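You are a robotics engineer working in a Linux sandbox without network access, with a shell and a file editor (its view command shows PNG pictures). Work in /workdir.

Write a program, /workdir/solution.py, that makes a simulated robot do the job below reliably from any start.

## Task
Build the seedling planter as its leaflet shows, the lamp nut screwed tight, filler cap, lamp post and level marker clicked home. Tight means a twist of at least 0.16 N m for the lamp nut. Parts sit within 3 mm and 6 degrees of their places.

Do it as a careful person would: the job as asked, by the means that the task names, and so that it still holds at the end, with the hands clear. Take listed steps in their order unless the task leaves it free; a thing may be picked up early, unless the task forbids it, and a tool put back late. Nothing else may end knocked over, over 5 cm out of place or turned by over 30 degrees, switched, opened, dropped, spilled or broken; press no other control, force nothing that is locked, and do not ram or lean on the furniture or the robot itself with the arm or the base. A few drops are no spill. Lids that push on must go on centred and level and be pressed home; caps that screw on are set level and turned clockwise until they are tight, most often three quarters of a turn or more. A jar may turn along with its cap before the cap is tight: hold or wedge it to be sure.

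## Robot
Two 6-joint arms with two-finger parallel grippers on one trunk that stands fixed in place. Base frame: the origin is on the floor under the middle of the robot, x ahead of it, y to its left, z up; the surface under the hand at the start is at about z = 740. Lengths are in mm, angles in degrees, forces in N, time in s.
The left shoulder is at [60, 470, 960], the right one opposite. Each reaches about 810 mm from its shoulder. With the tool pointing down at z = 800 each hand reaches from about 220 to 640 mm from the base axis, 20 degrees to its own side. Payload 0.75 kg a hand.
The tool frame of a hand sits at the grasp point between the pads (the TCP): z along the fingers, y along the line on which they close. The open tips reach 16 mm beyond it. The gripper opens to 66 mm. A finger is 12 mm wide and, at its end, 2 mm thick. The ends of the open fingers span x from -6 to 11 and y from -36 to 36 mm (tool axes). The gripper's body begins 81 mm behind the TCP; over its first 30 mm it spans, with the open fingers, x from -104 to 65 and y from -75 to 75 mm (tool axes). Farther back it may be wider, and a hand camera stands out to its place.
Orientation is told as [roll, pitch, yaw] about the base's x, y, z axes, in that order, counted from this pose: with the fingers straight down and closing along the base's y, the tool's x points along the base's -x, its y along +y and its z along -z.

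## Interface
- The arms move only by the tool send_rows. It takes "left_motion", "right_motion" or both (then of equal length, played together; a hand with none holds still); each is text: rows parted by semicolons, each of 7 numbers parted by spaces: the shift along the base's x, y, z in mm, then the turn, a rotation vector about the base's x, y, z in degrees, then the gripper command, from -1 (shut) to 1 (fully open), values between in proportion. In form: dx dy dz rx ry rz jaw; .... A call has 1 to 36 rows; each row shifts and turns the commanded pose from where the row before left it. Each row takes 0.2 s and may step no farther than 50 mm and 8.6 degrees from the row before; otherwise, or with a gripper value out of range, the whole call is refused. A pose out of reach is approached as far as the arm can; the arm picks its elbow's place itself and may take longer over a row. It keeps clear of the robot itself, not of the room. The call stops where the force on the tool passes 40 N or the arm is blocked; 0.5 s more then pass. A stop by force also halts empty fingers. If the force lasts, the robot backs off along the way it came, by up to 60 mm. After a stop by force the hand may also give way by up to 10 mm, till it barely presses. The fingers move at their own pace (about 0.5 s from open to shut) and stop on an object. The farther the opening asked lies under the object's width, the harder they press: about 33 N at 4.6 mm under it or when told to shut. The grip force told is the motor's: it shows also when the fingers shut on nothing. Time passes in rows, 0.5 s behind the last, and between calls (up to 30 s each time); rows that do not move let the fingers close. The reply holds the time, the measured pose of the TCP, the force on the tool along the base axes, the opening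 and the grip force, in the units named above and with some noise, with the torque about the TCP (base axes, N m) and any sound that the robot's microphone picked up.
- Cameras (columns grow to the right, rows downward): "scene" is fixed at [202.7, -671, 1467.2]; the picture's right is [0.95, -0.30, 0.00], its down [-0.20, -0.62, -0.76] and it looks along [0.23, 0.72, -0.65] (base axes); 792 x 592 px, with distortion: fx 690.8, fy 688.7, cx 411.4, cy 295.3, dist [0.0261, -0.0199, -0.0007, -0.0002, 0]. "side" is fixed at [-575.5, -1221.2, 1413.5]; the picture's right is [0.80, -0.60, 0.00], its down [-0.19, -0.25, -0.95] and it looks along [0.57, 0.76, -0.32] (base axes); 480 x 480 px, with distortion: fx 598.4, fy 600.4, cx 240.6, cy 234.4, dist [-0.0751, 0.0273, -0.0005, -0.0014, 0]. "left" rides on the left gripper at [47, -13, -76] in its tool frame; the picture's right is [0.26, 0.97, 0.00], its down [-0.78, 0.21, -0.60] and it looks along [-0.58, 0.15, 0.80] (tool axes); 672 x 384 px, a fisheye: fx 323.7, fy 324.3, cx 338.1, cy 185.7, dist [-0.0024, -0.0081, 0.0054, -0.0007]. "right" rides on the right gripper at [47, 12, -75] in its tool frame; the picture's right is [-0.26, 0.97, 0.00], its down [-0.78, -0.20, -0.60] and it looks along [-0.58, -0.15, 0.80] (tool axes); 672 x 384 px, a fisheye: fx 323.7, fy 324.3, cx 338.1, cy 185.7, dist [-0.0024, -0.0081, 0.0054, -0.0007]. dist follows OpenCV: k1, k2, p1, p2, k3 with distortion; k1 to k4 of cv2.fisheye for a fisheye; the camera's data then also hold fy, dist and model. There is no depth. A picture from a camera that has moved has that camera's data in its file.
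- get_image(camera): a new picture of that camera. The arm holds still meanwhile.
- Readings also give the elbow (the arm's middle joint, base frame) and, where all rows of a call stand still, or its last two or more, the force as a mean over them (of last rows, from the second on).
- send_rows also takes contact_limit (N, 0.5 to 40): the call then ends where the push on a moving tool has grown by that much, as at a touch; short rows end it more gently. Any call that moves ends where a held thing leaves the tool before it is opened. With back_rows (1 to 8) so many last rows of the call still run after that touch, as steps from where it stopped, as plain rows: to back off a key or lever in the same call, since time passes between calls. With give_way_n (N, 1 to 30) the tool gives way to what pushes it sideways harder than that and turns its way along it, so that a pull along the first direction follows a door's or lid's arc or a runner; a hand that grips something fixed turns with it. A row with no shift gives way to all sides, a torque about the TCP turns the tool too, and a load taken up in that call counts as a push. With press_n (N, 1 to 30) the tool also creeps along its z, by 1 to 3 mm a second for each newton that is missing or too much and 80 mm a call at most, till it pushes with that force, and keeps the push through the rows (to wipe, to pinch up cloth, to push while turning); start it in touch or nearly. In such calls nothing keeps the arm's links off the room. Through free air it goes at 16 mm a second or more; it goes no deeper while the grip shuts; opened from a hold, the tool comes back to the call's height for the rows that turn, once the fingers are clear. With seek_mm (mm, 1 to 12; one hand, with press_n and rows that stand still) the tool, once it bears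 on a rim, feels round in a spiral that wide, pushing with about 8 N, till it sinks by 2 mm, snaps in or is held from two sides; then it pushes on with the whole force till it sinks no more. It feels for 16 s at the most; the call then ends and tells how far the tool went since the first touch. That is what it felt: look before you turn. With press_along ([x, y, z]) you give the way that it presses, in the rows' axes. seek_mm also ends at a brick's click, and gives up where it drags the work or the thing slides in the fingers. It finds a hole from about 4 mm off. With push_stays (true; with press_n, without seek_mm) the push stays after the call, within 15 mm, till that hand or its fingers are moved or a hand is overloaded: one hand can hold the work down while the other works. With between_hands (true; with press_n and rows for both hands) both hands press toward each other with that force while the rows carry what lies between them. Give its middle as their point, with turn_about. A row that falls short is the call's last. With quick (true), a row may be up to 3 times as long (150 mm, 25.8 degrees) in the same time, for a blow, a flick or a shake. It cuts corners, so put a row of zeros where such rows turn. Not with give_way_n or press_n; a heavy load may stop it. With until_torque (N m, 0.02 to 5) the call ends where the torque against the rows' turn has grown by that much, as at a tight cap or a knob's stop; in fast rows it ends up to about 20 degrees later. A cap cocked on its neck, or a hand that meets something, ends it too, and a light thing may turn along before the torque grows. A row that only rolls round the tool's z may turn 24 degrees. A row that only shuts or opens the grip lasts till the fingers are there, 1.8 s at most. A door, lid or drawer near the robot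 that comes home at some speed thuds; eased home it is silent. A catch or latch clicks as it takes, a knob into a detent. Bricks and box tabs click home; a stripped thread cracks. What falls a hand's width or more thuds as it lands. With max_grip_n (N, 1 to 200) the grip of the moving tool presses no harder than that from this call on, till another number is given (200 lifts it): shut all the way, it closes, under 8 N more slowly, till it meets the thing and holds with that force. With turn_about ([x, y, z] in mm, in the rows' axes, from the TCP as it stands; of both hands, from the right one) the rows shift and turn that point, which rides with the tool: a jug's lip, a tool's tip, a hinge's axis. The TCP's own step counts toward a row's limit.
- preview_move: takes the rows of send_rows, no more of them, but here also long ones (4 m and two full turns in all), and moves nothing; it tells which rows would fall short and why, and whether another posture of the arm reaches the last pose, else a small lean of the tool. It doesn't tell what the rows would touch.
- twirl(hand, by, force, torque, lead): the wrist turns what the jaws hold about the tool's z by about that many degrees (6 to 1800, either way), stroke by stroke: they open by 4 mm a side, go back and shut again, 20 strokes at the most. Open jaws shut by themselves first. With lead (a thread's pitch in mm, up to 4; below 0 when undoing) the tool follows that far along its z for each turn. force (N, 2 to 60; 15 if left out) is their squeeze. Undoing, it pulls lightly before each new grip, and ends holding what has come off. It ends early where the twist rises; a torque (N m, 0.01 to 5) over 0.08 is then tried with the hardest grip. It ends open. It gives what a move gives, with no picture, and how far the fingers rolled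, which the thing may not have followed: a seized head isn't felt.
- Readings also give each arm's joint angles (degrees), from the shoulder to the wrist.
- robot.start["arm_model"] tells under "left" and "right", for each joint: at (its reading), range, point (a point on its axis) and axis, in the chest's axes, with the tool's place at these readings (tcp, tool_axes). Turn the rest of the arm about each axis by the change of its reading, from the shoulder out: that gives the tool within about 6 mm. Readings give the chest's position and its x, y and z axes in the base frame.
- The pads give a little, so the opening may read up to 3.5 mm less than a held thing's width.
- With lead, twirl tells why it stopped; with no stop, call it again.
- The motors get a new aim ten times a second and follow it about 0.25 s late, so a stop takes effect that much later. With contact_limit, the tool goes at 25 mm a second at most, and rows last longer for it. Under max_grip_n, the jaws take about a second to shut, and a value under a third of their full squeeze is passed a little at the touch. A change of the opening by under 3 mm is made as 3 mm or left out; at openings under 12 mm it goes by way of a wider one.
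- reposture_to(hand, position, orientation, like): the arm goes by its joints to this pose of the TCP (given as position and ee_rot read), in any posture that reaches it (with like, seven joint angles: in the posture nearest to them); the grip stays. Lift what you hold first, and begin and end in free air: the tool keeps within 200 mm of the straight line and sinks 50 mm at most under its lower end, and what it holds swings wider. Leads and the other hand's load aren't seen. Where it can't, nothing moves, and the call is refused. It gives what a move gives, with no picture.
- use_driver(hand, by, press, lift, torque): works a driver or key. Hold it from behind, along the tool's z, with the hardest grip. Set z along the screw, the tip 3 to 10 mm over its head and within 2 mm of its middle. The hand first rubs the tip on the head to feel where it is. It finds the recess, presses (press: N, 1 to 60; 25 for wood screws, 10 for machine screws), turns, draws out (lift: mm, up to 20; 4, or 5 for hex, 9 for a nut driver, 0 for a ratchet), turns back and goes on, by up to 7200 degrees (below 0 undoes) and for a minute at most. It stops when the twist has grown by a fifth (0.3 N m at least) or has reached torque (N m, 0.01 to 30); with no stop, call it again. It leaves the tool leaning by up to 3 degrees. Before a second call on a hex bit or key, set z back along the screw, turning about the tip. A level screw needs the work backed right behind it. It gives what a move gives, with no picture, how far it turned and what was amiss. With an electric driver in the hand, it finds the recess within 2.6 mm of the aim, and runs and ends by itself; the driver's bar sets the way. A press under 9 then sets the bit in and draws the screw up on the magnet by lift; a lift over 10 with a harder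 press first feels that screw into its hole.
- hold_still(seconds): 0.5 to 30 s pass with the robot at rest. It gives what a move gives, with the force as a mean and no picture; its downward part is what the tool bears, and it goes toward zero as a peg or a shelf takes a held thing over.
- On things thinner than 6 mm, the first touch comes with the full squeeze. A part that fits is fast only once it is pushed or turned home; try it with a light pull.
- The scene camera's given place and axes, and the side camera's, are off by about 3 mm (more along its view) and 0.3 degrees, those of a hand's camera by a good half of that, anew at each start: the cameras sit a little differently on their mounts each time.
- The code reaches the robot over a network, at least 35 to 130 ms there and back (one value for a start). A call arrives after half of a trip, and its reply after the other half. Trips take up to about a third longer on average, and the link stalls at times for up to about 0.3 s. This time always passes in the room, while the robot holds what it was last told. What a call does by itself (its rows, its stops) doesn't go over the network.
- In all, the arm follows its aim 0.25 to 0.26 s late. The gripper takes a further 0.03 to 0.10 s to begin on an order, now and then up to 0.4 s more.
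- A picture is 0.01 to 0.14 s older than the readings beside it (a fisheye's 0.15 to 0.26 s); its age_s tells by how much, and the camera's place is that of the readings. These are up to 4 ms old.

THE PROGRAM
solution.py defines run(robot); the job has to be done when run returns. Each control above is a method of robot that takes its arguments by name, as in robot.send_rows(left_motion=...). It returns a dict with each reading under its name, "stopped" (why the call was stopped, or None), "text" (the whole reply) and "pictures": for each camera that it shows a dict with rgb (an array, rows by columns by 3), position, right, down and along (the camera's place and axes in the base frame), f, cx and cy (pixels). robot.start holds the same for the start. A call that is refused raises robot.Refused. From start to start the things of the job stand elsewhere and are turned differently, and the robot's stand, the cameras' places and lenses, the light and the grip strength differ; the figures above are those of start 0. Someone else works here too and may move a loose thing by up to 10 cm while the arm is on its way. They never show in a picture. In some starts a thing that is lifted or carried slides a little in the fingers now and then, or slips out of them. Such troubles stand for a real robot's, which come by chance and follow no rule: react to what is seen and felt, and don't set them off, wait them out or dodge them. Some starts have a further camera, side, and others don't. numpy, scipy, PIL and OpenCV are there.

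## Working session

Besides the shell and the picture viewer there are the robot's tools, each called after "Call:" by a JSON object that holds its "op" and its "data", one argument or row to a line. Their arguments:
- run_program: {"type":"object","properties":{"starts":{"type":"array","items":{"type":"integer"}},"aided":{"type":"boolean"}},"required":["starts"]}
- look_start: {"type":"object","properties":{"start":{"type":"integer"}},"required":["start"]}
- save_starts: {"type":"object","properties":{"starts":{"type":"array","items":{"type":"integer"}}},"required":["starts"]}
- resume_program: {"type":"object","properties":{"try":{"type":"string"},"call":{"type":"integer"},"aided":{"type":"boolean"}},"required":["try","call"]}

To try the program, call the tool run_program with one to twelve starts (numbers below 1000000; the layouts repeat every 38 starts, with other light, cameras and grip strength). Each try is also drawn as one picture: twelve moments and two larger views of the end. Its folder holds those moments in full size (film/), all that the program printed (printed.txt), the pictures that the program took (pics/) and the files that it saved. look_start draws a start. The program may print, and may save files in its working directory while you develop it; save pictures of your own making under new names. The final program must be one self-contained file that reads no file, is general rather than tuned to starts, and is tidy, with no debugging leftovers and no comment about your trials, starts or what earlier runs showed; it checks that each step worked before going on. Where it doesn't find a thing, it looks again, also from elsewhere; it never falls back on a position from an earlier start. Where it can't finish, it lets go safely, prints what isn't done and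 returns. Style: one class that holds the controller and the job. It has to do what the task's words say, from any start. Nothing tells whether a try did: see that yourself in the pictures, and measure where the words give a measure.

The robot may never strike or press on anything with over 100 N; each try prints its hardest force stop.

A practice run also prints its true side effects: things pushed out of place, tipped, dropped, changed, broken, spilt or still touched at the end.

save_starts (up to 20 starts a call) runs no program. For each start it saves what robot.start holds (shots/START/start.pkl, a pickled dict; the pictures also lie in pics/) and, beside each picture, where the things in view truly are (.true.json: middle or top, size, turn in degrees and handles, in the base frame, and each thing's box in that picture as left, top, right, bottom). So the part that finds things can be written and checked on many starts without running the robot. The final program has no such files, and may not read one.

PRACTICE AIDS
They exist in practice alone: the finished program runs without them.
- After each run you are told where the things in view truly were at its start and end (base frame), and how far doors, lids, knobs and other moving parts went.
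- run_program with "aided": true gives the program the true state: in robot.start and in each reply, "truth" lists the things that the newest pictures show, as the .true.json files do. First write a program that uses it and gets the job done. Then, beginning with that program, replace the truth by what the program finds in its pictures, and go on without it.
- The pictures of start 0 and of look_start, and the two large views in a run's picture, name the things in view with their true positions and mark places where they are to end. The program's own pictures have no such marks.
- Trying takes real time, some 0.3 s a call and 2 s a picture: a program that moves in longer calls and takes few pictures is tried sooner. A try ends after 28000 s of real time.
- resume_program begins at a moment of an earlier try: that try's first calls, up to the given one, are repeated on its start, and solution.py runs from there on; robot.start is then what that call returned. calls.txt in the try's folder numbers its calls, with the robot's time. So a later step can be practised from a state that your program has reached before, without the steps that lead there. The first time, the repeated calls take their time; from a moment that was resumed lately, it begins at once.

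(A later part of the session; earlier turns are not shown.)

```bash
cd /workdir && sed -n 589,760p runs/033_start38/printed.txt | cut -c1-200
```

```text
#491 PICK post (688.6,-190.1,739.9 y0.2 l0.2) right cost 2.2 tilt 38 [  31.   50.  -42.  -27.   50. -142.]
#492    drive r 12 mv [-26.  -11.    8.1  -8.1  -3.6   8.2] err [-0.01 -0.46  0.56  0.15  0.1  -0.02] tcp [-1.9 -1.1  0.9] 
#493  look r post[0.88/0.42/168] d=[ 0.5 -0.4  0.   0.  -0.1 -0.1]
#494    drive r 4 mv [-1.   5.1 -4.8  0.2 -1.  -0.8] err [ 0.1   0.08 -0.02 -0.21  0.17  0.42] tcp [-0.5  0.3 -0.8] 
#495    drive r 4 mv [-0.7  3.5 -3.8  0.7 -0.2 -1.3] err [ 0.02  0.29 -0.57  0.05  0.09 -0.06] tcp [1.1 1.  0.5] 
#496    drive r 1 mv [-0.1  0.3 -0.1  0.  -0.1 -0.1] err [ 0.07 -0.12  0.03 -0.1  -0.05  0.06] tcp [-0.1  0.7  1.3] 
#497  grip 0 gap 15.1 F 25.1
#498    drive r 5 mv [ 0.  -1.  -5.4  1.8  5.9 -3.1] err [-0.04  0.11  0.19 -0.08 -0.46  0.12] tcp [ 0.8  0.2 -1.8] C F[-3.4, -2.4, -8.7] gap 4.3
#499  look r !post[0.10/0.00/21] d=[ 0.1 -0.   0.3  0.  -0.   0. ]
#500    drive r 14 mv [ 37.8 -23.4  33.9 -16.9  10.5  42.6] err [ 0.01 -0.02 -0.74 -1.45  0.19  0.09] tcp [4.2 1.3 7.6] 
#501  look r !post[0.00/0.00/21] d=[-0.5 -0.6 -0.1 -0.1  0.1 -0. ] trough[0.51/0.64/35] d=[-0.3 -0.1  0.  -0.  -0.  -0. ] deck[1.00/0.97/33] d=[-0.2 -0.1  0.  -0.  -0.  -0. ]
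#502    drive r 5 mv [-4.9 -2.6  5.2  9.1 -7.6 -3.1] err [-0.15 -1.68 -0.53 -0.86  0.05 -0.1 ] tcp [ 3.7 -0.5 20.3] 
#503    drive r 3 mv [ 0.2  1.7  0.5  0.9 -0.   0.1] err [-0.15 -1.19 -0.26 -1.3  -0.18 -0.14] tcp [ 4.5 -0.7 14.9] 
#504    drive r 3 mv [0.2 1.2 0.3 1.3 0.2 0.1] err [-0.07 -1.17 -0.26 -1.52  0.18 -0.28] tcp [ 4.2 -1.6 14.8] 
#505    drive r 3 mv [ 0.1  1.2  0.3  1.5 -0.2  0.3] err [-0.08 -1.23  0.03 -1.68 -0.1  -0.17] tcp [ 4.3 -1.9 14. ] 
#506    drive r 3 mv [ 0.1  1.2 -0.   1.7  0.1  0.2] err [ 0.02 -0.96 -0.4  -1.56  0.13 -0.08] tcp [ 4.  -0.4 13.9] 
#507    drive r 12 mv [ 4.9  5.1 -1.5 -6.7  4.6  5.6] err [-0.33 -2.11 -0.71 -2.07 -0.05  0.09] tcp [ 8.1 -0.3 28. ] C F[-2.8, -15.3, 15.4] gap 4.5
#508  look r !post[0.13/-0.01/23] d=[-0.1 -0.4 -0.2 -0.1  0.  -0. ] trough[0.46/0.72/35] d=[-0.  -0.1  0.  -0.  -0.   0. ] deck[1.00/0.93/33] d=[ 0.  -0.1  0.  -0.  -0.   0. ]
#508  miss post [13.5  2.9 48.   1.4 -2.2 -0. ]
#509    drive r 2 mv [ 0.3  0.6 -2.   2.6  2.7 -2.5] err [ 0.02 -0.07  0.14 -0.53 -0.22  0.17] tcp [0.9 0.1 1. ] 
#510  look r !post[0.00/-0.02/22] d=[-0.   0.1 -0.1  0.   0.  -0. ] trough[0.57/0.63/37] d=[ 0.1  0.   0.  -0.  -0.   0. ] deck[1.00/0.97/34] d=[ 0.1  0.   0.  -0.  -0.   0. ]
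#511    drive r 4 mv [ -1.8   8.6 -14.2   6.3   9.5 -10.1] err [-0.07 -0.91 -0.4  -0.75 -0.14  0.21] tcp [ 2.9  0.3 12.6] 
#512    drive r 3 mv [ 0.1  0.9  0.4  0.8  0.1 -0.2] err [-0.02 -0.87 -0.03 -1.34 -0.42  0.3 ] tcp [ 3.8 -0.1 11.3] 
#513    drive r 1 mv [ 0.   0.9  0.   1.3  0.4 -0.3] err [ 0.   -0.84 -0.07 -1.42 -0.21  0.33] tcp [ 3.7 -0.6 11.3] 
#514    drive r 1 mv [-0.   0.8  0.1  1.4  0.2 -0.3] err [ 0.02 -0.9   0.04 -1.41 -0.3   0.29] tcp [ 3.5 -0.6 11.3] 
#515    drive r 1 mv [-0.   0.9 -0.   1.4  0.3 -0.3] err [ 0.15 -0.75 -0.25 -1.48  0.07  0.34] tcp [ 2.7 -0.2 11.5] 
#516    drive r 12 mv [  1.6  -6.4  17.1  -4.9 -12.1  12. ] err [-0.24 -2.7  -0.1  -1.26  0.09 -0.32] tcp [ 4.6 -2.4 28. ] C F[7.3, 13.0, 15.5] gap 4.5
#517  look r !post[0.00/0.02/17] d=[-0.1  0.1 -0.  -0.   0.   0. ] trough[0.53/0.67/36] d=[-0.   0.1  0.  -0.  -0.  -0. ] deck[1.00/0.96/32] d=[-0.   0.1  0.  -0.   0.   0. ]
#517  miss post [ 7.5  1.4 48.1  1.4 -1.5  0.1]
#518    drive r 2 mv [ 0.2  1.2 -2.5  1.7  2.6 -2.1] err [-0.   -0.4   0.81 -0.86 -0.32  0.61] tcp [ 0.9 -2.3  0.7] 
#519  look r !post[0.00/0.02/22] d=[-0.1  0.2 -0.1  0.   0.   0. ] trough[0.43/0.64/37] d=[-0.   0.1  0.  -0.  -0.  -0. ] deck[1.00/0.97/33] d=[-0.   0.1  0.  -0.   0.  -0. ]
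#520    drive r 5 mv [ 4.4  5.  -3.  -6.8  5.   3.6] err [ 0.24 -0.89 -0.41 -1.14  0.1  -0.02] tcp [ 0.9  1.8 13.3] 
#521    drive r 3 mv [-0.2  0.9  0.4  1.1 -0.1  0. ] err [ 0.28 -0.83 -0.33 -1.37 -0.07  0.22] tcp [ 1.   2.4 12.9] 
#522    drive r 3 mv [-0.3  0.8  0.3  1.4  0.1 -0.2] err [ 0.24 -0.77 -0.31 -1.69  0.11  0.14] tcp [ 2.   1.5 13. ] 
#523    drive r 3 mv [-0.2  0.8  0.3  1.7 -0.1 -0.1] err [ 0.21 -0.82 -0.17 -1.84 -0.18 -0.01] tcp [ 2.4  1.9 13. ] 
#524    drive r 3 mv [-0.2  0.8  0.2  1.8  0.2  0. ] err [ 0.24 -0.75 -0.2  -2.02  0.12  0.05] tcp [ 2.6  1.1 13. ] 
#525    drive r 12 mv [-4.6 -2.4  5.1  9.2 -7.4 -1.7] err [ 0.12 -2.75 -0.22 -0.86  0.52 -0.47] tcp [ 1.  -1.4 28.2] C F[3.6, 13.6, 16.1] gap 4.5
#526  look r !post[0.00/-0.01/16] d=[ 0.2  0.1  0.   0.  -0.   0. ] trough[0.46/0.65/37] d=[ 0.  0.  0. -0. -0. -0.] deck[1.00/0.98/33] d=[ 0.  0.  0. -0.  0. -0.]
#526  miss post [ 3.1  2.2 48.3  1.3 -1.1  0.3]
#527    drive r 2 mv [-0.1  1.2 -2.4  1.4  2.2 -1.9] err [ 0.08 -0.17  0.29 -0.45  0.09  0.18] tcp [-0.  -1.2  0.7] 
#528  look r !post[0.00/0.01/22] d=[ 0. -0.  0. -0.  0. -0.] trough[0.54/0.67/37] d=[ 0.1 -0.   0.  -0.  -0.   0. ] deck[1.00/0.98/33] d=[ 0.1 -0.   0.  -0.  -0.   0. ]
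#529    drive r 4 mv [  1.9  -5.3  14.   -9.3 -10.   14.8] err [-0.14 -1.64  0.11 -0.11  0.51 -0.63] tcp [ 1.1 -3.6 13.9] 
#530    drive r 3 mv [ 0.1  1.6 -0.1  0.1 -0.5  0.6] err [-0.09 -1.   -0.46 -1.   -0.01 -0.27] tcp [ 3.1  1.1 13.8] 
#531    drive r 3 mv [0.1 1.  0.5 1.  0.  0.3] err [-0.06 -0.94 -0.36 -1.48  0.04 -0.45] tcp [ 3.7  0.8 13.7] 
#532    drive r 3 mv [ 0.1  0.9  0.4  1.5 -0.   0.5] err [-0.01 -0.92 -0.23 -1.91  0.04 -0.24] tcp [ 4.   0.6 13.6] 
#533    drive r 3 mv [ 0.   0.9  0.2  1.9 -0.   0.2] err [-0.02 -0.94 -0.17 -1.94 -0.01 -0.14] tcp [ 4.   0.5 13.5] 
#534    drive r 12 mv [ -1.9   7.9 -11.4  11.2   7.2 -12.4] err [-0.35 -1.96 -0.91 -1.83 -0.13 -0.76] tcp [ 8.   0.8 27.3] C F[-3.9, -16.3, 17.9] gap 4.3
#535  look r !post[0.17/0.03/12] d=[-0.1 -0.1  0.  -0.   0.   0. ] trough[0.54/0.68/35] d=[-0.  0.  0. -0. -0. -0.] deck[1.00/0.98/33] d=[-0.  0.  0. -0.  0. -0.]
#535  miss post [12.9  3.6 47.6  1.1 -2.   0.7]
#536    drive r 2 mv [ 0.3  0.5 -1.7  2.3  2.8 -1.6] err [-0.09  0.07  0.05 -0.56 -0.39 -0.01] tcp [2.1 0.5 0.4] 
#537  look r !post[0.00/-0.01/22] d=[0.  0.1 0.  0.  0.  0. ] trough[0.43/0.68/37] d=[ 0.  0.  0. -0. -0.  0.] deck[1.00/0.98/34] d=[ 0.  0.  0. -0.  0.  0.]
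#538    drive r 4 mv [-4.8 -2.8  4.6  8.3 -7.1 -3.1] err [ 0.01 -1.5   0.39 -0.77  0.29  0.27] tcp [ 0.6 -3.5 12.4] 
#539    drive r 3 mv [-0.   1.5 -0.4  0.8 -0.3 -0.3] err [-0.47 -0.59 -0.68 -0.81 -0.3  -1.01] tcp [ 6.7 -0.  11.4] 
#540    drive r 3 mv [0.5 0.6 0.7 0.8 0.3 1. ] err [-0.51 -0.63 -0.45 -1.36 -0.2  -0.44] tcp [ 7.8 -1.8 11.1] 
#541    drive r 3 mv [0.5 0.6 0.5 1.4 0.2 0.4] err [-0.51 -0.76 -0.2  -1.52 -0.04 -0.05] tcp [ 7.6 -3.4 10.8] 
#542    drive r 3 mv [0.5 0.8 0.2 1.5 0.  0.1] err [-0.5  -0.8  -0.13 -1.56 -0.09  0.23] tcp [ 7.5 -3.5 10.8] 
#543    drive r 12 mv [ 5.4  5.  -1.8 -6.7  4.8  5.3] err [-0.46 -2.2  -0.71 -1.45 -0.14 -0.58] tcp [ 7.7 -0.5 27.6] C F[-1.7, -16.3, 18.4] gap 4.5
#544  look r !post[0.11/-0.00/18] d=[-0.1 -0.4  0.  -0.1  0.  -0. ] trough[0.40/0.74/35] d=[ 0.1 -0.1  0.  -0.  -0.   0. ] deck[1.00/0.98/33] d=[ 0.1 -0.1  0.  -0.  -0.   0. ]
#544  miss post [11.6  2.8 47.8  1.4 -1.7  0.2]
Trouble: the post does not go in.
#544 SET DOWN post (228.1,-68.0,747.8 y-44.0 l88.6)
#545    drive r 25 mv [-43.2  17.9  19.5  89.4   8.6 -43.2] err [-0.1   0.86  0.39 -0.4  -0.22  0.02] tcp [-4.1 -3.8 -7.4] 
#546  look r !post[0.13/0.00/31] d=[-0.5  0.8  0.3  0.1 -0.   0.1]
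#547    drive r 4 mv [ 0.1  2.4 -1.2  1.  -1.3 -1.9] err [ 0.2   0.48 -0.22 -0.15  0.49  0.39] tcp [-2.7  0.3 -1.9] C F[-11.0, -6.7, 10.1] gap 4.5
#548  grip 22 gap 22.2 F 0.1
#549    drive r 5 mv [-4.1 -2.4 -2.9 -3.8  5.5  2.3] err [ 0.14 -0.77  0.3   0.01 -0.11  0.18] tcp [0.2 1.  4.2] C F[-4.0, -0.3, -8.2] gap 22.5
#549 PICK post (224.5,-68.4,747.8 y-43.7 l88.6) right cost 3.8 tilt 51 [  25.   45.    9.   47.   69. -145.]
#550    drive r 1 mv [-0.4 -0.5  0.2 -0.2  0.4 -0.1] err [ 0.04 -0.69  0.23 -0.18  0.11  0.08] tcp [-0.  -0.1  4. ] 
#551  look r post[0.51/0.41/110] d=[-0.3  0.5 -3.3  0.5 -0.  -0. ]
#552    drive r 4 mv [ 2.8  1.4  3.3  3.2 -4.6 -1.6] err [-0.01  0.41  0.04 -0.01  0.3  -0.14] tcp [-2.2 -0.8 -2.1] 
#553    drive r 4 mv [ 1.8  0.8  1.   1.8 -2.6 -0.9] err [ 0.17  0.2  -0.15 -0.03 -0.14  0.04] tcp [-0.2  0.9 -1.3] 
#554    drive r 1 mv [ 0.1  0.   0.3  0.3 -0.2 -0.2] err [ 0.12 -0.   -0.13 -0.21  0.06  0.2 ] tcp [-0.1  0.3  0.1] 
#555  grip 0 gap 15.0 F 24.9
#556    drive r 5 mv [ 0.  -5.6  1.3 -1.2  2.8  3.5] err [ 0.11 -0.42 -0.1  -0.13 -0.12 -0.02] tcp [1.4 1.  2.5] C F[12.6, 7.3, -9.6] gap 15.0
#557  look r post[0.68/0.44/31] d=[-33.1   1.7   3.4   0.4   6.5  -0.6]
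#558    drive r 25 mv [ 42.9 -12.8 -21.2 -95.9  -8.8  45.1] err [-0.1   0.01  0.12  0.05 -0.09  0.13] tcp [ 0.5 -0.6 -0.9] 
#559  look r !post[0.36/0.04/39] d=[ 0.3 -1.1 -0.3 -0.1  0.  -0. ] trough[0.57/0.65/94] d=[ 0.1 -0.4  0.  -0.   0.  -0.1] deck[1.00/0.97/59] d=[ 0.1 -0.4  0.  -0.   0.  -0.1]
#560    drive r 4 mv [ -1.4   7.9 -13.2   6.8   7.9 -11.1] err [ 0.   -0.25  0.52  0.02 -0.43  0.23] tcp [-0.6 -0.2 -0.6] 
#561    drive r 12 mv [ 1.7 -5.8 14.7 -7.7 -9.5 13.7] err [ 0.03  0.13 -0.27 -0.06 -0.01  0.08] tcp [0.3 1.3 0.5] C F[7.5, 19.0, -1.1] gap 15.0
#562  look r post[] d=[-0.  -0.1 -0.  -0.   0.  -0. ] trough[0.46/0.67/93] d=[ 0.1 -0.   0.  -0.  -0.   0. ] deck[1.00/0.96/61] d=[ 0.1 -0.   0.  -0.  -0.   0. ]
#562  miss post [-2.9 -0.3 20.5 -0.3  0.6 -0.2]
#563    drive r 4 mv [-0.   1.6  2.6 -2.  -2.8  3.6] err [ 0.07 -0.14  0.01  0.04 -0.03  0.06] tcp [-0.6  0.5  1.2] C F[1.3, 3.6, 4.0] gap 15.0
#564    drive r 1 mv [ 0.   1.   0.4  1.1 -0.   0. ] err [ 0.05  0.15 -0.42  0.32  0.02 -0.22] tcp [-0.3  1.9  0.4] C F[0.0, 1.6, 3.9] gap 15.0
#565    drive r 1 mv [-0.   0.7  0.8  0.6 -0.   0.2] err [ 0.09 -0.67 -0.4  -1.1  -0.18  0.42] tcp [ 2.4  3.6 10.7] C F[2.8, 11.2, 13.7] gap 15.0
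#566    drive r 1 mv [-0.1  1.5  0.8  2.   0.2 -0.4] err [ 0.19 -1.33 -0.83 -1.19  0.34 -0.1 ] tcp [ 3.   5.  19.3] C F[-1.8, 0.4, 15.2] gap 15.0
#567    drive r 1 mv [-0.2  2.1  1.2  2.1 -0.4  0.1] err [ 0.26 -2.15 -0.76 -1.53 -0.06  0.15] tcp [ 3.3  7.5 26.8] C F[-1.3, 9.1, 21.3] gap 15.1
#568    drive r 1 mv [-0.3  3.   1.1  2.4  0.  -0.1] err [ 0.16 -0.45  0.18 -0.58 -0.12  0.38] tcp [-0.1  1.1  4.2] C F[0.8, 4.5, 5.3] gap 15.4
#569    drive r 1 mv [-0.2  1.3  0.2  1.5  0.1 -0.4] err [ 0.09 -0.51  0.31 -0.7  -0.08  0.12] tcp [0.6 0.1 4.2] C F[0.2, 5.1, 6.4] gap 15.1
#570    drive r 1 mv [-0. -0.  0. -0.  0.  0.] err [ 0.01  0.01  0.09  0.22  0.1  -0.63] tcp [-0.7 -0.8 -0.9] C F[-0.2, 1.1, 3.1] gap 15.1
#571    drive r 7 mv [-0.2 -7.8 -7.1 -2.3  5.2 -6. ] err [-0.04  0.08 -0.27  0.02  0.05 -0.55] tcp [0.7 0.6 0.9] 
#572  look r post[0.55/0.53/33] d=[ 64.2   2.5   5.8   0.7 -21.2   0.4] !trough[0.30/0.45/90] d=[-0.  -0.1 -0.   0.   0.  -0. ] deck[0.84/0.81/60] d=[-0.  -0.1  0.   0.   0.  -0. ]
#573    drive r 11 mv [ -7.5  16.9 -36.5  28.1  27.4 -26.7] err [ 0.02  0.11 -0.44  0.12  0.24 -0.09] tcp [-0.3  0.7  1.1] 
#574    drive r 1 mv [-0.  -0.1  0.4 -0.1 -0.2  0.1] err [ 0.01 -0.04  0.26  0.03 -0.22 -0.17] tcp [-0.2  0.1 -1. ] 
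#575    drive r 12 mv [  1.3 -11.5  23.5  -3.  -17.4   8.2] err [ 0.06  0.15 -0.31 -0.12  0.19  0.2 ] tcp [0.2 0.6 0.5] C F[11.6, 20.4, 0.7] gap 15.1
#576  look r post[] d=[ 0.1 -0.1 -0.2 -0.  -0.1 -0. ] !trough[0.26/0.48/61] d=[-0.3 -0.2  0.  -0.  -0.  -0.1] deck[1.00/1.00/53] d=[-0.3 -0.2  0.  -0.  -0.  -0.1]
#576  miss post [-2.9 -1.4 20.8 -0.5  0.4 -0.2]
#577    drive r 4 mv [-0.1  0.8  3.5 -0.4 -4.2  1.5] err [-0.05  0.04 -0.1  -0.07  0.22  0.04] tcp [ 0.6 -0.7  0.2] C F[0.7, 3.7, 5.3] gap 15.1
#578    drive r 1 mv [0.  1.  0.4 0.7 0.1 0. ] err [-0.   -0.1   0.3  -0.27 -0.2   0.39] tcp [ 0.4 -0.8 -0.3] C F[0.8, 3.9, 3.4] gap 15.1
#579    drive r 1 mv [ 0.   0.9  0.   0.9  0.3 -0.4] err [-0.04 -0.37  0.76 -0.14 -0.15  0.03] tcp [-0.6 -2.7 -0.6] C F[-2.4, -4.0, 1.8] gap 15.1
#580    drive r 1 mv [ 0.   1.2 -0.4  0.7  0.2 -0. ] err [-0.05 -0.03  0.29 -0.01  0.17  0.01] tcp [-0.4 -2.  -1.3] C F[-9.9, -18.4, -3.0] gap 15.1
#581    drive r 1 mv [ 0.   0.8  0.1  0.6 -0.1 -0. ] err [ 0.26 -0.57  0.19 -0.13 -0.12 -0.22] tcp [-1.6  1.4  4.5] C F[-7.6, -11.4, 4.7] gap 15.1
#582    drive r 1 mv [-0.3  1.4  0.2  0.7  0.2  0.2] err [ 0.37 -0.48 -0.27 -0.05  0.22  0.06] tcp [-2.   2.9  5.9] C F[-1.0, 1.8, 6.0] gap 15.1
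#583    drive r 1 mv [-0.4  1.3  0.6  0.6 -0.1 -0.1] err [ 0.24 -0.46  0.01 -0.17 -0.04  0.05] tcp [-1.   1.8  4.4] C F[0.4, 5.6, 7.6] gap 15.1
#584    drive r 1 mv [ 0. -0.  0.  0.  0. -0.] err [ 0.04 -0.    0.1  -0.02 -0.08  0.08] tcp [-0.4  0.  -0.5] C F[-0.8, 1.7, 4.4] gap 15.1
#585    drive r 7 mv [-0.2 -6.4 -9.1 -2.7  7.  -3.4] err [-0.06  0.14 -0.44  0.1   0.35 -0.4 ] tcp [0.5 0.1 0.9] 
#586  look r post[0.53/0.67/30] d=[-4.5  0.3  0.6  0.1  1.3  0. ] !trough[0.30/0.36/64] d=[-0.1 -0.   0.  -0.  -0.  -0. ] deck[1.00/0.96/64] d=[-0.1 -0.   0.  -0.  -0.  -0. ]
#587    drive r 5 mv [  2.   -8.6  19.   -7.2 -15.9  11. ] err [ 0.    0.09 -0.36  0.3   0.46 -0.15] tcp [-0.4  0.1  0.6] 
#588    drive r 1 mv [-0.  -0.1  0.4 -0.3 -0.5  0.1] err [ 0.    0.04 -0.29  0.29  0.44 -0.13] tcp [-0.5 -0.1  0.6] 
#589    drive r 1 mv [-0.  -0.   0.3 -0.3 -0.4  0.1] err [ 0.01 -0.12  0.25 -0.09 -0.07 -0.11] tcp [-0.3 -0.7 -0.3] 
#590    drive r 1 mv [-0.   0.1 -0.2  0.1  0.1  0.1] err [ 0.01 -0.05  0.3  -0.12 -0.22  0.04] tcp [-0.2 -0.4 -1.1] 
#591    drive r 12 mv [ -1.6   9.3 -14.6   5.8  11.6  -8.3] err [ 0.01 -0.33  0.65 -0.13 -0.57 -0.13] tcp [-0.3 -0.5 -0.2] C F[-10.2, -18.5, -4.4] gap 15.1
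#592  look r post[] d=[ 0.4  0.1 -0.1 -0.  -0.1 -0. ] !trough[0.26/0.40/62] d=[ 0.   0.1  0.  -0.  -0.  -0. ] deck[1.00/0.99/53] d=[ 0.   0.1  0.  -0.  -0.  -0. ]
#592  miss post [-2.8 -1.9 20.2 -0.4  0.4  0.3]
#593    drive r 4 mv [-0.   1.2  2.8 -0.5 -3.5  2. ] err [-0.02 -0.42  0.72 -0.23 -0.72  0.31] tcp [ 0.1 -0.5  0.4] C F[0.5, 4.0, 5.6] gap 15.1
#594    drive r 1 mv [0.  1.  0.4 0.8 0.1 0. ] err [-0.02  0.01 -0.03 -0.22 -0.11  0.11] tcp [1.  0.1 0.4] C F[1.9, 2.5, 3.2] gap 15.1
#595    drive r 1 mv [ 0.   0.8  0.4  0.8  0.2 -0.1] err [-0.11  0.01  0.16 -0.19 -0.15 -0.24] tcp [ 1.2 -1.  -0.7] C F[1.8, 4.1, 4.3] gap 15.1
#596    drive r 1 mv [0.1 0.8 0.2 0.8 0.2 0.2] err [-0.03  0.12  0.12 -0.15 -0.08  0.23] tcp [ 0.4 -0.6 -1.6] C F[-1.0, -2.9, 1.1] gap 15.1
#597    drive r 1 mv [ 0.   0.7  0.2  0.8  0.2 -0.2] err [-0.03 -0.04  0.03  0.11 -0.06 -0.37] tcp [-0.1  0.   0.1] C F[0.0, -0.4, 3.3] gap 15.1
#598    drive r 1 mv [0.  0.9 0.3 0.5 0.1 0.4] err [-0.01 -0.03 -0.08  0.01  0.   -0.08] tcp [0.3 0.4 0.7] C F[2.0, 3.5, 3.3] gap 15.1
#599    drive r 1 mv [0.  0.9 0.4 0.6 0.1 0.1] err [ 0.    0.02 -0.39 -0.06  0.11 -0.08] tcp [0.9 1.3 1.9] C F[-1.5, -2.2, 2.8] gap 15.1
#600    drive r 1 mv [ 0. -0.  0.  0.  0.  0.] err [ 0.03  0.03  0.01 -0.05  0.06  0.06] tcp [-0.2 -0.2 -0.3] C F[0.1, 2.6, 5.4] gap 15.1
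#601    drive r 7 mv [-0.  -6.6 -9.3 -2.7  7.4 -3.7] err [ 0.05 -0.08 -0.48 -0.01  0.17 -0.35] tcp [0.1 1.2 3.5] 
#602  look r post[] d=[-0.2 -0.   0.1  0.   0.  -0. ] !trough[0.24/0.30/74] d=[-0.1 -0.   0.   0.  -0.   0. ] deck[1.00/0.93/68] d=[-0.1 -0.   0.   0.  -0.   0. ]
#603    drive r 5 mv [ 4.7  4.  -1.7 -8.2  3.   4.8] err [-0.04 -0.16  0.52  0.03 -0.5   0.13] tcp [-0.  -0.2 -1.4] 
#604    drive r 12 mv [-4.7 -2.7  5.   8.1 -6.  -3.2] err [ 0.15  0.41 -0.28 -0.13  0.28  0.04] tcp [-0.6  0.8 -2.2] C F[10.4, 21.5, 0.8] gap 15.1
#605  look r post[] d=[ 0.4 -0.1  0.  -0.  -0.   0. ] !trough[0.27/0.41/60] d=[ 0.1 -0.1  0.  -0.  -0.  -0. ] deck[1.00/1.00/53] d=[ 0.1 -0.1  0.  -0.  -0.  -0. ]
#605  miss post [-3.8 -2.4 18.3 -0.9  0.7 -0. ]
#606    drive r 4 mv [-0.1  0.5  3.6 -0.6 -4.3  1.9] err [-0.    0.41 -0.58  0.06  0.46 -0.18] tcp [ 0.5  0.6 -0.8] C F[-0.8, 1.6, 4.5] gap 15.1
#607    drive r 1 mv [0.  1.  0.4 0.8 0.1 0. ] err [-0.06  0.05 -0.1  -0.03  0.06  0.05] tcp [ 0.6 -0.2  0.2] C F[0.6, 1.6, 2.1] gap 15.1
#608    drive r 1 mv [ 0.1  0.8  0.5  0.6  0.  -0. ] err [ 0.04 -0.05  0.2  -0.09  0.06  0.1 ] tcp [-0.5 -0.8 -0.5] C F[2.9, 2.8, 4.5] gap 15.1
#609    drive r 1 mv [-0.   0.9  0.1  0.7  0.  -0.1] err [ 0.   -0.24  0.35 -0.07  0.13 -0.14] tcp [-0.6 -1.7  0.4] C F[-0.8, 1.9, 4.0] gap 15.1
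#610    drive r 1 mv [-0.   1.1 -0.   0.7 -0.1  0.2] err [ 0.02  0.24 -0.12 -0.09  0.11  0.06] tcp [ 0.1 -0.1 -1.5] C F[-3.2, -5.1, 2.4] gap 15.1
#611    drive r 1 mv [-0.   0.6  0.5  0.7 -0.  -0.1] err [-0.02 -0.11  0.38 -0.07 -0.28 -0.06] tcp [-0.1 -0.8 -0.9] C F[1.4, 3.9, 4.5] gap 15.1
#612    drive r 1 mv [ 0.   0.9 -0.   0.7  0.4  0.1] err [ 0.01 -0.25 -0.   -0.07 -0.13  0.04] tcp [0.4 0.8 2.4] C F[-7.7, -15.6, 0.7] gap 15.1
#613    drive r 1 mv [ 0. -0.  0.  0.  0.  0.] err [-0.03  0.07 -0.17  0.11  0.2   0.07] tcp [0.  0.  0.1] C F[-6.0, -8.2, 0.1] gap 15.1
#614    drive r 7 mv [ 0.  -7.2 -8.2 -3.1  6.4 -3.3] err [-0.2  -0.02  0.06  0.23  0.28 -0.5 ] tcp [ 0.5 -1.9 -0.7] 
#615  look r post[] d=[-0.1  0.  -0.   0.   0.  -0. ] !trough[0.24/0.33/72] d=[-0.  0.  0.  0. -0.  0.] deck[1.00/0.96/66] d=[-0.  0.  0.  0. -0.  0.]
#616    drive r 4 mv [-4.9 -2.3  5.1  8.4 -6.6 -3.8] err [-0.02  0.24 -0.29  0.07 -0.02 -0.08] tcp [ 0.6  1.  -0.6] 
#617    drive r 1 mv [ 0.  -0.2  0.3 -0.1  0.   0.1] err [-0.03 -0.    0.12  0.06 -0.17 -0.04] tcp [ 0.1  0.  -0.6] 
#618    drive r 12 mv [ 5.1  3.3 -1.8 -8.7  3.1  5.8] err [-0.14 -0.3   0.39  0.2  -0.45 -0.35] tcp [ 0.3 -0.5  0.5] C F[-9.7, -18.9, -5.4] gap 15.1
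#619  look r post[] d=[ 0.2 -0.   0.  -0.  -0.   0. ] !trough[0.25/0.42/60] d=[ 0.  0.  0. -0. -0. -0.] deck[1.00/0.99/53] d=[ 0.  0.  0. -0. -0. -0.]
#619  miss post [-3.  -1.5 21.1 -0.2  0.7  0.2]
#620    drive r 4 mv [ 0.1  1.2  3.  -0.9 -3.6  2.2] err [ 0.07 -0.21  0.06 -0.13  0.   -0.16] tcp [-0.3  0.1  1.8] C F[1.8, 4.1, 5.6] gap 15.1
#621    drive r 1 mv [0.  1.  0.4 0.8 0.1 0. ] err [-0.01 -0.24  0.2  -0.17  0.02 -0.01] tcp [ 0.1 -0.9  1.3] C F[0.0, -1.4, 2.9] gap 15.1
#622    drive r 1 mv [0.  1.1 0.1 0.8 0.1 0. ] err [ 0.01 -0.24  0.47 -0.11 -0.08  0.02] tcp [-0.6 -1.5 -0.2] C F[-0.8, -2.3, 2.2] gap 15.1
#623    drive r 1 mv [-0.   1.1 -0.1  0.7  0.2 -0. ] err [ 0.04 -0.55  0.19 -0.18 -0.27  0.1 ] tcp [0.3 0.6 4.4] C F[-1.3, -5.2, 1.5] gap 15.1
#624    drive r 1 mv [-0.   1.4  0.2  0.8  0.4 -0.1] err [-0.04 -0.12 -0.04 -0.07  0.04 -0.17] tcp [ 0.6 -0.1  1.4] C F[-0.8, -1.3, 2.3] gap 15.1
#625    drive r 1 mv [0.  0.9 0.4 0.7 0.  0.2] err [-0.02 -0.08 -0.19  0.02  0.15 -0.08] tcp [0.4 0.3 1.6] C F[1.8, 1.9, 4.2] gap 15.1
#626    drive r 1 mv [ 0.   0.9  0.5  0.6 -0.1  0.1] err [ 0.04 -0.19 -0.1  -0.15 -0.04  0.1 ] tcp [0.5 0.9 2.5] C F[4.0, 3.5, 4.7] gap 15.1
#627    drive r 1 mv [ 0. -0.  0.  0.  0.  0.] err [ 0.01  0.07  0.04  0.14  0.08 -0.03] tcp [-0.7 -0.3 -1. ] C F[-4.6, -9.5, 0.4] gap 15.1
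Trouble: the post does not go in.
Trouble: no place to set the post down.
Trouble: no place to set the post down.
Trouble: no place to set the post down.
Trouble: no place to set the post down.
Not done: fit the post, fit the head, fit the nut, tighten the nut.
Trouble: no place to set the post down.
Trouble: no place to set the post down.
Trouble: no place to set the post down.
Trouble: no place to set the post down.
Trouble: no place to set the post down.
Trouble: no place to set the post down.
The right hand could not be taken clear.
Trouble: no place to set the post down.
Trouble: no place to set the post down.
Trouble: no place to set the post down.
Trouble: no place to set the post down.
Trouble: no place to set the post down.
Trouble: no place to set the post down.
The left hand could not be taken clear.
#627 CHECKPOINT end t=1099 real 1705
trough(381.1,48.0,739.7 y-179.1 l0.2); deck(380.4,48.2,795.7 y-179.0 l0.3); head(535.4,-202.0,739.9 y-176.0 l0.3); post(340.9,-56.8,703.8 y-0.6 l8.7); pump(426.7,21.0,745.9 y-179.5 l0.7); pot(274.7,68
```

```bash
cd /workdir && for a in "028_start12 578" "028_start15 575" "032_start41 515" "032_start47 560" "033_start58 596" "033_start66 562"; do set -- $a; echo "== $1"; sed -n "$2,+12p" runs/$1/printed.txt | cut -c1-190; done
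```

```text
== 028_start12
#481 PICK post (684.4,-299.3,739.8 y-0.8 l0.1) right cost 2.0 tilt 38 [  20.   38.  -20.  -20.   36. -152.]
#482    drive r 14 mv [-36.2 -20.4  24.4   1.5 -17.5 -15.6] err [ 0.09 -0.11  0.22  0.1   0.1  -0.19] tcp [-1.4  0.6 -0.7] 
#483  look r post[0.87/0.42/170] d=[ 0.4  0.1  0.   0.  -0.   0.1]
#484    drive r 4 mv [-0.8  4.8 -3.8  0.3 -1.4 -0.5] err [ 0.09  0.22 -0.14 -0.17  0.13  0.07] tcp [ 0.   0.6 -1.6] 
#485    drive r 4 mv [-0.6  3.  -2.6  0.4 -0.7 -0.5] err [-0.08 -0.19  0.03  0.09 -0.47 -0.23] tcp [1.3 0.2 2.8] 
#486    drive r 1 mv [ 0.   0.7 -0.5 -0.   0.4  0.2] err [-0.08 -0.15  0.47  0.   -0.29  0.08] tcp [-0.9 -0.9 -1.1] 
#487    drive r 1 mv [ 0.1  0.1 -0.5 -0.   0.3 -0.1] err [-0.07 -0.08  0.33  0.26 -0.3  -0.45] tcp [-0.6 -0.2 -1. ] 
#488  grip 0 gap 15.0 F 33.0
#489    drive r 4 mv [-0.  -2.1 -3.1  2.1  4.8 -2.7] err [-0.    0.06  0.19  0.39 -0.46 -0.28] tcp [ 0.   1.3 -1.5] C F[-0.2, -1.0, -8.5] gap 15.0
#490  look r post[0.53/0.84/43] d=[-0.7 -0.4  0.2 -0.1  0.1 -0.2]
#491    drive r 15 mv [ 44.5 -15.9  20.  -21.2  17.6  49.3] err [-0.   -0.02  0.18  0.12 -0.31  0.19] tcp [-0.5  0.4 -1. ] 
#492  look r post[] d=[-0.2  0.1 -1.1  0.   0.1 -0. ] trough[0.38/0.65/85] d=[-0.   0.4  0.1 -0.  -0.   0. ] deck[1.00/0.97/69] d=[-0.1  0.4  0.1 -0.  -0.  -0. ]
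#493    drive r 4 mv [-5.2 -2.2  2.7  8.6 -6.2 -5.6] err [ 0.1  -0.14 -0.13 -0.43  0.15  0.19] tcp [0.4 0.2 2.5] 
== 028_start15
#474 PICK post (687.2,-296.1,739.8 y0.2 l0.2) right cost 4.0 tilt 45 [ 21.  38. -17. -33.  30.  45.]
#475    drive r 31 mv [-36.2 -17.9  28.4 -22.1 -32.1 193.6] err [ 0.15 -0.18  0.38 -0.6   0.07  0.63] tcp [-1.5  0.  -0.4] 
#476  look r post[0.84/0.90/83] d=[-1.1  0.5  0.  -0.  -0.  -0.2]
#477    drive r 4 mv [-0.8  5.  -4.6  0.5 -0.8 -0.7] err [ 0.19  0.12  0.64 -1.34 -0.13  1.26] tcp [-1.8 -0.4 -4.5] 
#478    drive r 4 mv [-0.7  3.3 -4.1  1.9 -0.2 -2.1] err [-0.04 -0.02  0.04 -0.36 -0.14  0.47] tcp [ 0.5 -0.6  0.5] 
#479    drive r 1 mv [-0.   0.6 -0.6  0.5  0.1 -0.6] err [ 0.04 -0.07  0.15 -0.51 -0.15  0.67] tcp [-0.   0.   0.4] 
#480  grip 0 gap 15.1 F 33.1
   #481 send_rows STOP stopped in row 6 (right hand): the held thing left the tool; the commanded pose is now the measured one []
Trouble: the post slipped out.
Trouble: no way to carry the dome.
Trouble: no way to carry the dome.
Trouble: no way to carry the dome.
Trouble: no way to carry the dome.
== 032_start41
#426 PICK post (687.2,-294.2,739.9 y-0.7 l0.2) right cost 3.1 tilt 45 [ 21.  37. -16. -34.  29.  39.]
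#427    drive r 32 mv [-36.3 -18.7  28.  -21.7 -32.  192.7] err [ 0.05 -0.18  0.22  0.01  0.04 -0.03] tcp [-1.1  0.1  0.3] 
#428  look r post[0.89/0.90/82] d=[-0.5 -0.   0.  -0.  -0.   0. ]
#429    drive r 4 mv [-0.9  4.9 -4.3  0.2 -1.1 -0.7] err [ 0.19  0.3  -0.58 -0.08  0.76 -0.17] tcp [ 0.3  0.9 -0.4] 
#430    drive r 4 mv [-0.8  3.1 -2.8  0.6 -1.1 -0.7] err [ 0.12  0.1  -0.38  0.04  0.46 -0.08] tcp [0.3 0.8 0.8] 
#431    drive r 1 mv [-0.2  0.5 -0.2  0.1 -0.5 -0.1] err [ 0.08  0.14 -0.17 -0.08  0.44  0.03] tcp [-0.4 -0.1 -1. ] 
#432  grip 0 gap 15.0 F 32.8
#433    drive r 5 mv [ 0.  -2.5 -3.1  4.3  4.9 -5.1] err [-0.06  0.23  0.   -0.65 -0.12  0.45] tcp [ 0.9 -1.4 -1.8] C F[1.0, -0.5, -8.3] gap 15.0
#434  look r post[0.81/0.97/68] d=[-2.4 -0.   0.1 -0.1  0.3  0.2]
#434 SET DOWN post (227.2,-299.1,747.8 y-0.7 l88.6)
#435    drive r 21 mv [ -0.9  15.    7.5  41.2  58.7 -22.7] err [-0.1  -0.08 -0.29  0.03  0.27  0.12] tcp [ 1.4 -0.1  1.7] 
#436  look r post[] d=[ 0.5  0.1  0.1  0.  -0.  -0. ]
#437    drive r 5 mv [ 0.1  2.8 -0.4 -0.  -2.2 -0.6] err [ 0.14 -0.23  0.    0.07  0.41  0.34] tcp [-0.7  1.   2.4] C F[-13.4, -5.6, 9.6] gap 15.0
== 032_start47
#465 PICK post (679.5,-313.3,739.4 y-1.8 l0.2) right cost 1.9 tilt 38 [  18.   39.  -23.  -16.   40. -149.]
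#466    drive r 14 mv [-32.9 -19.3  23.   -8.  -10.    6.2] err [-0.1   0.37 -0.35  0.35 -0.04 -0.31] tcp [ 1.4  0.2 -1.6] 
#467  look r post[0.88/0.41/165] d=[ 0.7 -0.2 -0.   0.1 -0.   0.1]
#468    drive r 4 mv [-0.7  4.4 -3.3  0.1 -1.5 -0.4] err [-0.05 -0.2  -0.08  0.3   0.08 -0.18] tcp [0.1 0.1 2.4] 
#469    drive r 4 mv [-0.4  3.5 -2.9 -0.1 -0.5 -0.3] err [-0.07 -0.35  0.66  0.25 -0.49 -0.15] tcp [-1.2 -0.3  0. ] 
#470    drive r 1 mv [-0.   0.9 -1.2 -0.2  0.4  0.1] err [ 0.04 -0.    0.14 -0.49 -0.04  0.64] tcp [-0.2 -0.7 -0.7] 
#471  grip 0 gap 15.2 F 24.4
#472    drive r 5 mv [ 0.  -2.1 -3.6  2.2  5.4 -2.9] err [-0.09  0.13 -0.08 -0.12 -0.07  0.21] tcp [ 0.8 -1.  -0.6] C F[-3.2, -0.6, -7.8] gap 15.0
#473  look r post[0.54/0.87/48] d=[-0.5 -0.7  0.2 -0.2  0.2  0. ]
#474    drive r 15 mv [ 43.9 -14.3  17.7 -20.3  16.2  45.9] err [ 0.04  0.    0.18 -0.11 -0.17  0.35] tcp [-0.3  0.1 -0.8] 
#475  look r post[] d=[-1.  -0.6 -1.7 -0.1  0.2 -0.1] trough[0.37/0.57/99] d=[-0.3  0.3  0.  -0.  -0.  -0.5] deck[1.00/0.99/66] d=[-0.  -0.1  0.7  0.  -0.  -0.2]
#476    drive r 4 mv [-5.  -1.8  2.   9.  -5.3 -5.1] err [-0.01 -0.1  -0.01  0.08  0.06 -0.29] tcp [-0.2 -0.1  0.9] 
#477    drive r 12 mv [ 5.1  3.4 -0.4 -9.9  3.6  7.6] err [-0.28 -0.21 -0.13 -0.32 -0.1   0.01] tcp [ 3.1 -1.   3.3] C F[-3.0, -7.9, 0.1] gap 15.2
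== 033_start58
#495 PICK post (692.8,-287.0,740.7 y-0.4 l0.2) right cost 2.1 tilt 38 [  21.   39.  -22.  -24.   38. -148.]
#497    drive r 42 mv [ -15.4  -17.5    8.8  -71.6   -6.4 -244.9] err [ 0.03  0.15  0.14  0.24 -0.17  0.1 ] tcp [-0.5  0.9 -2.6] 
#498  look r post[0.85/0.41/169] d=[ 0.4 -0.1  0.   0.  -0.1  0.2]
#499    drive r 4 mv [-0.8  4.3 -3.4 -0.  -1.5 -0.8] err [ 0.07  0.01  0.13 -0.12 -0.13  0.1 ] tcp [-0.4  0.6 -0.7] 
#500    drive r 4 mv [-0.6  3.2 -2.9  0.3 -0.4 -0.5] err [ 0.01 -0.03  0.16  0.04 -0.09  0.  ] tcp [-0.5  0.1 -0.6] 
#501    drive r 1 mv [-0.1  0.6 -0.6 -0.   0.  -0.1] err [ 0.11  0.15 -0.28 -0.11  0.25  0.06] tcp [ 0.2  0.9 -0.1] 
#502  grip 0 gap 15.1 F 24.9
#503    drive r 5 mv [ 0.  -2.1 -3.8  2.2  5.5 -3. ] err [ 0.02  0.12  0.09 -0.26 -0.08  0.12] tcp [ 0.1 -0.3 -1.6] C F[-0.6, 0.4, -8.3] gap 15.1
#504  look r post[0.63/0.61/41] d=[ 1.4 -0.8  1.  -0.2 -0.6  0.6]
#505    drive r 15 mv [ 44.5 -15.2  18.  -19.4  20.7  49.6] err [-0.18  0.22 -0.21  0.21  0.09 -0.16] tcp [ 1.2 -0.4 -1.2] 
#506  look r post[] d=[-0.3 -0.4 -0.2 -0.1  0.  -0. ] !trough[0.43/0.35/90] d=[-0.1  0.1  0.   0.  -0.  -0. ] deck[1.00/0.99/74] d=[-0.1  0.1  0.   0.  -0.  -0. ]
#507    drive r 4 mv [-4.9 -2.7  4.3  7.7 -7.4 -3.6] err [ 0.19  0.06 -0.06 -0.31  0.07  0.43] tcp [-0.5  0.9  0.3] 
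#508    drive r 1 mv [-0.2 -0.1  0.1  0.3 -0.1 -0.4] err [ 0.09  0.08 -0.09 -0.32  0.12  0.36] tcp [0.2 0.3 0.2] 
== 033_start66
#467 PICK post (671.8,-309.5,739.5 y88.8 l0.2) right cost 1.9 tilt 38 [  18.   38.  -21.  -16.   37. -148.]
#468    drive r 14 mv [-38.1 -23.2  27.   11.4 -14.1 -23. ] err [-0.07 -0.21  0.36 -0.01 -0.26  0.18] tcp [-0.6 -0.8  0.2] 
#469  look r post[0.94/0.39/167] d=[-0.7 -0.4 -0.  -0.  -0.1  0. ]
#470    drive r 4 mv [-0.8  4.7 -3.7  0.4 -1.3 -0.8] err [ 0.19 -0.19  0.47 -0.41 -0.11  0.56] tcp [-1.8  0.8 -0.8] 
#471    drive r 4 mv [-0.6  3.4 -3.3  0.6 -0.5 -1. ] err [ 0.03  0.04 -0.22 -0.08  0.1   0.05] tcp [0.6 0.3 1. ] 
#472    drive r 1 mv [-0.1  0.5 -0.3  0.1 -0.2 -0.1] err [-0.07  0.04  0.1  -0.09 -0.23  0.03] tcp [ 0.4 -0.7 -0.6] 
#473  grip 0 gap 15.1 F 33.3
#474    drive r 5 mv [-0.  -2.2 -3.6  2.2  5.5 -2.9] err [ 0.06  0.22  0.1  -0.09 -0.47  0.27] tcp [ 0.7  0.9 -2.2] C F[2.5, 2.8, -7.9] gap 15.1
#475  look r post[0.68/0.66/47] d=[-1.1  0.8  0.2  0.3  0.2  0.2]
#476    drive r 15 mv [ 43.8 -11.7  12.5 -20.2  19.9  46.8] err [-0.38  0.33 -0.73  0.12  0.28 -0.38] tcp [ 3.7 -0.4  1. ] 
#477  look r post[] d=[-1.   0.8 -1.7  0.1  0.2 -0.1] trough[0.53/0.68/86] d=[-0.1  0.4  0.1 -0.  -0.  -0.1] deck[1.00/0.99/69] d=[-0.1  0.3  0.1 -0.  -0.  -0.1]
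#478    drive r 4 mv [-4.7 -2.4  4.1  8.4 -6.9 -3.9] err [ 0.08  0.04  0.22 -0.09  0.21 -0.12] tcp [-1.1 -1.  -1.9] 
#479    drive r 1 mv [-0.1 -0.  -0.2  0.1 -0.2  0.1] err [ 0.07  0.06  0.14 -0.29 -0.23  0.61] tcp [ 0.1  0.4 -0.9] 
```

```bash
cd /workdir && grep -n "left the tool\|slipped\|Trouble" runs/02[6-9]*/printed.txt runs/03*/printed.txt | grep -v "no place\|no way" | cut -c1-200; grep -c PICK runs/028*/printed.txt runs/032*/printed.txt runs/033*/printed.txt
```

```text
runs/027_start3/printed.txt:248:Trouble: the pot has been moved.
runs/027_start3/printed.txt:354:Trouble: the pot does not sit in its place.
runs/027_start3/printed.txt:396:Trouble: the pot is not to be found.
runs/027_start3/printed.txt:439:Trouble: the pot is not to be found.
runs/027_start3/printed.txt:482:Trouble: the pot is not to be found.
runs/027_start3/printed.txt:525:Trouble: the pot is not to be found.
runs/027_start3/printed.txt:568:Trouble: the pot is not to be found.
runs/027_start9/printed.txt:99:Trouble: the trough is not where it was.
runs/027_start9/printed.txt:228:Trouble: the float does not go in.
runs/027_start9/printed.txt:346:Trouble: the pot sits badly in the fingers.
runs/027_start9/printed.txt:356:Trouble: the pot is not where it was.
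runs/027_start9/printed.txt:408:Trouble: the pot does not sit in its place.
runs/027_start9/printed.txt:446:Trouble: the pot is not to be found.
runs/027_start9/printed.txt:485:Trouble: the pot is not to be found.
runs/027_start9/printed.txt:524:Trouble: the pot is not to be found.
runs/027_start9/printed.txt:563:Trouble: the pot is not to be found.
runs/027_start9/printed.txt:602:Trouble: the pot is not to be found.
runs/028_start15/printed.txt:87:Trouble: the trough is not where it was.
runs/028_start15/printed.txt:204:Trouble: the deck does not sit in its place.
runs/028_start15/printed.txt:582:   #481 send_rows STOP stopped in row 6 (right hand): the held thing left the tool; the commanded pose is now the measured one []
runs/028_start15/printed.txt:583:Trouble: the post slipped out.
runs/032_start41/printed.txt:554:Trouble: the dome sits badly in the fingers.
runs/032_start41/printed.txt:586:Trouble: the dome sits badly in the fingers.
runs/032_start41/printed.txt:596:Trouble: the dome has been moved.
runs/032_start41/printed.txt:632:Trouble: the post was missed.
runs/032_start41/printed.txt:640:   #532 send_rows STOP stopped in row 7 (right hand): the held thing left the tool; the commanded pose is now the measured one []
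runs/032_start41/printed.txt:641:Trouble: the post slipped out.
runs/033_start38/printed.txt:648:Trouble: the post does not go in.
runs/033_start38/printed.txt:739:Trouble: the post does not go in.
runs/033_start58/printed.txt:38:   #36 send_rows STOP stopped in row 8 (left hand): the held thing left the tool; the commanded pose is now the measured one []
runs/033_start58/printed.txt:39:Trouble: the pump slipped out.
runs/033_start58/printed.txt:132:Trouble: the trough is not seen.
runs/033_start58/printed.txt:630:   #525 send_rows STOP stopped in row 5 (right hand): the held thing left the tool; the commanded pose is now the measured one []
runs/033_start58/printed.txt:631:Trouble: the head slipped out.
runs/033_start58/printed.txt:677:   #564 send_rows STOP stopped in row 9 (right hand): the held thing left the tool; the commanded pose is now the measured one []
runs/033_start58/printed.txt:678:Trouble: the nut slipped out.
runs/033_start58/printed.txt:727:    raise Trouble('the %s is not to be found' % thing.name)
runs/033_start58/printed.txt:728:planter.Trouble: the nut is not to be found
runs/033_start66/printed.txt:135:   #123 send_rows STOP stopped in row 6 (left hand): the held thing left the tool; the commanded pose is now the measured one []
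runs/033_start66/printed.txt:136:Trouble: the pump slipped out.
runs/033_start66/printed.txt:633:   #527 send_rows STOP stopped in row 7 (right hand): the held thing left the tool; the commanded pose is now the measured one []
runs/033_start66/printed.txt:634:Trouble: the nut slipped out.
runs/033_start66/printed.txt:685:    raise Trouble('the %s is not to be found' % thing.name)
runs/033_start66/printed.txt:686:planter.Trouble: the nut is not to be found
runs/033_start68/printed.txt:97:Trouble: the trough is not where it was.
runs/028_start12/printed.txt:26
runs/028_start15/printed.txt:25
runs/032_start41/printed.txt:33
runs/032_start47/printed.txt:27
runs/033_start38/printed.txt:29
runs/033_start58/printed.txt:31
runs/033_start66/printed.txt:27
runs/033_start68/printed.txt:15
```

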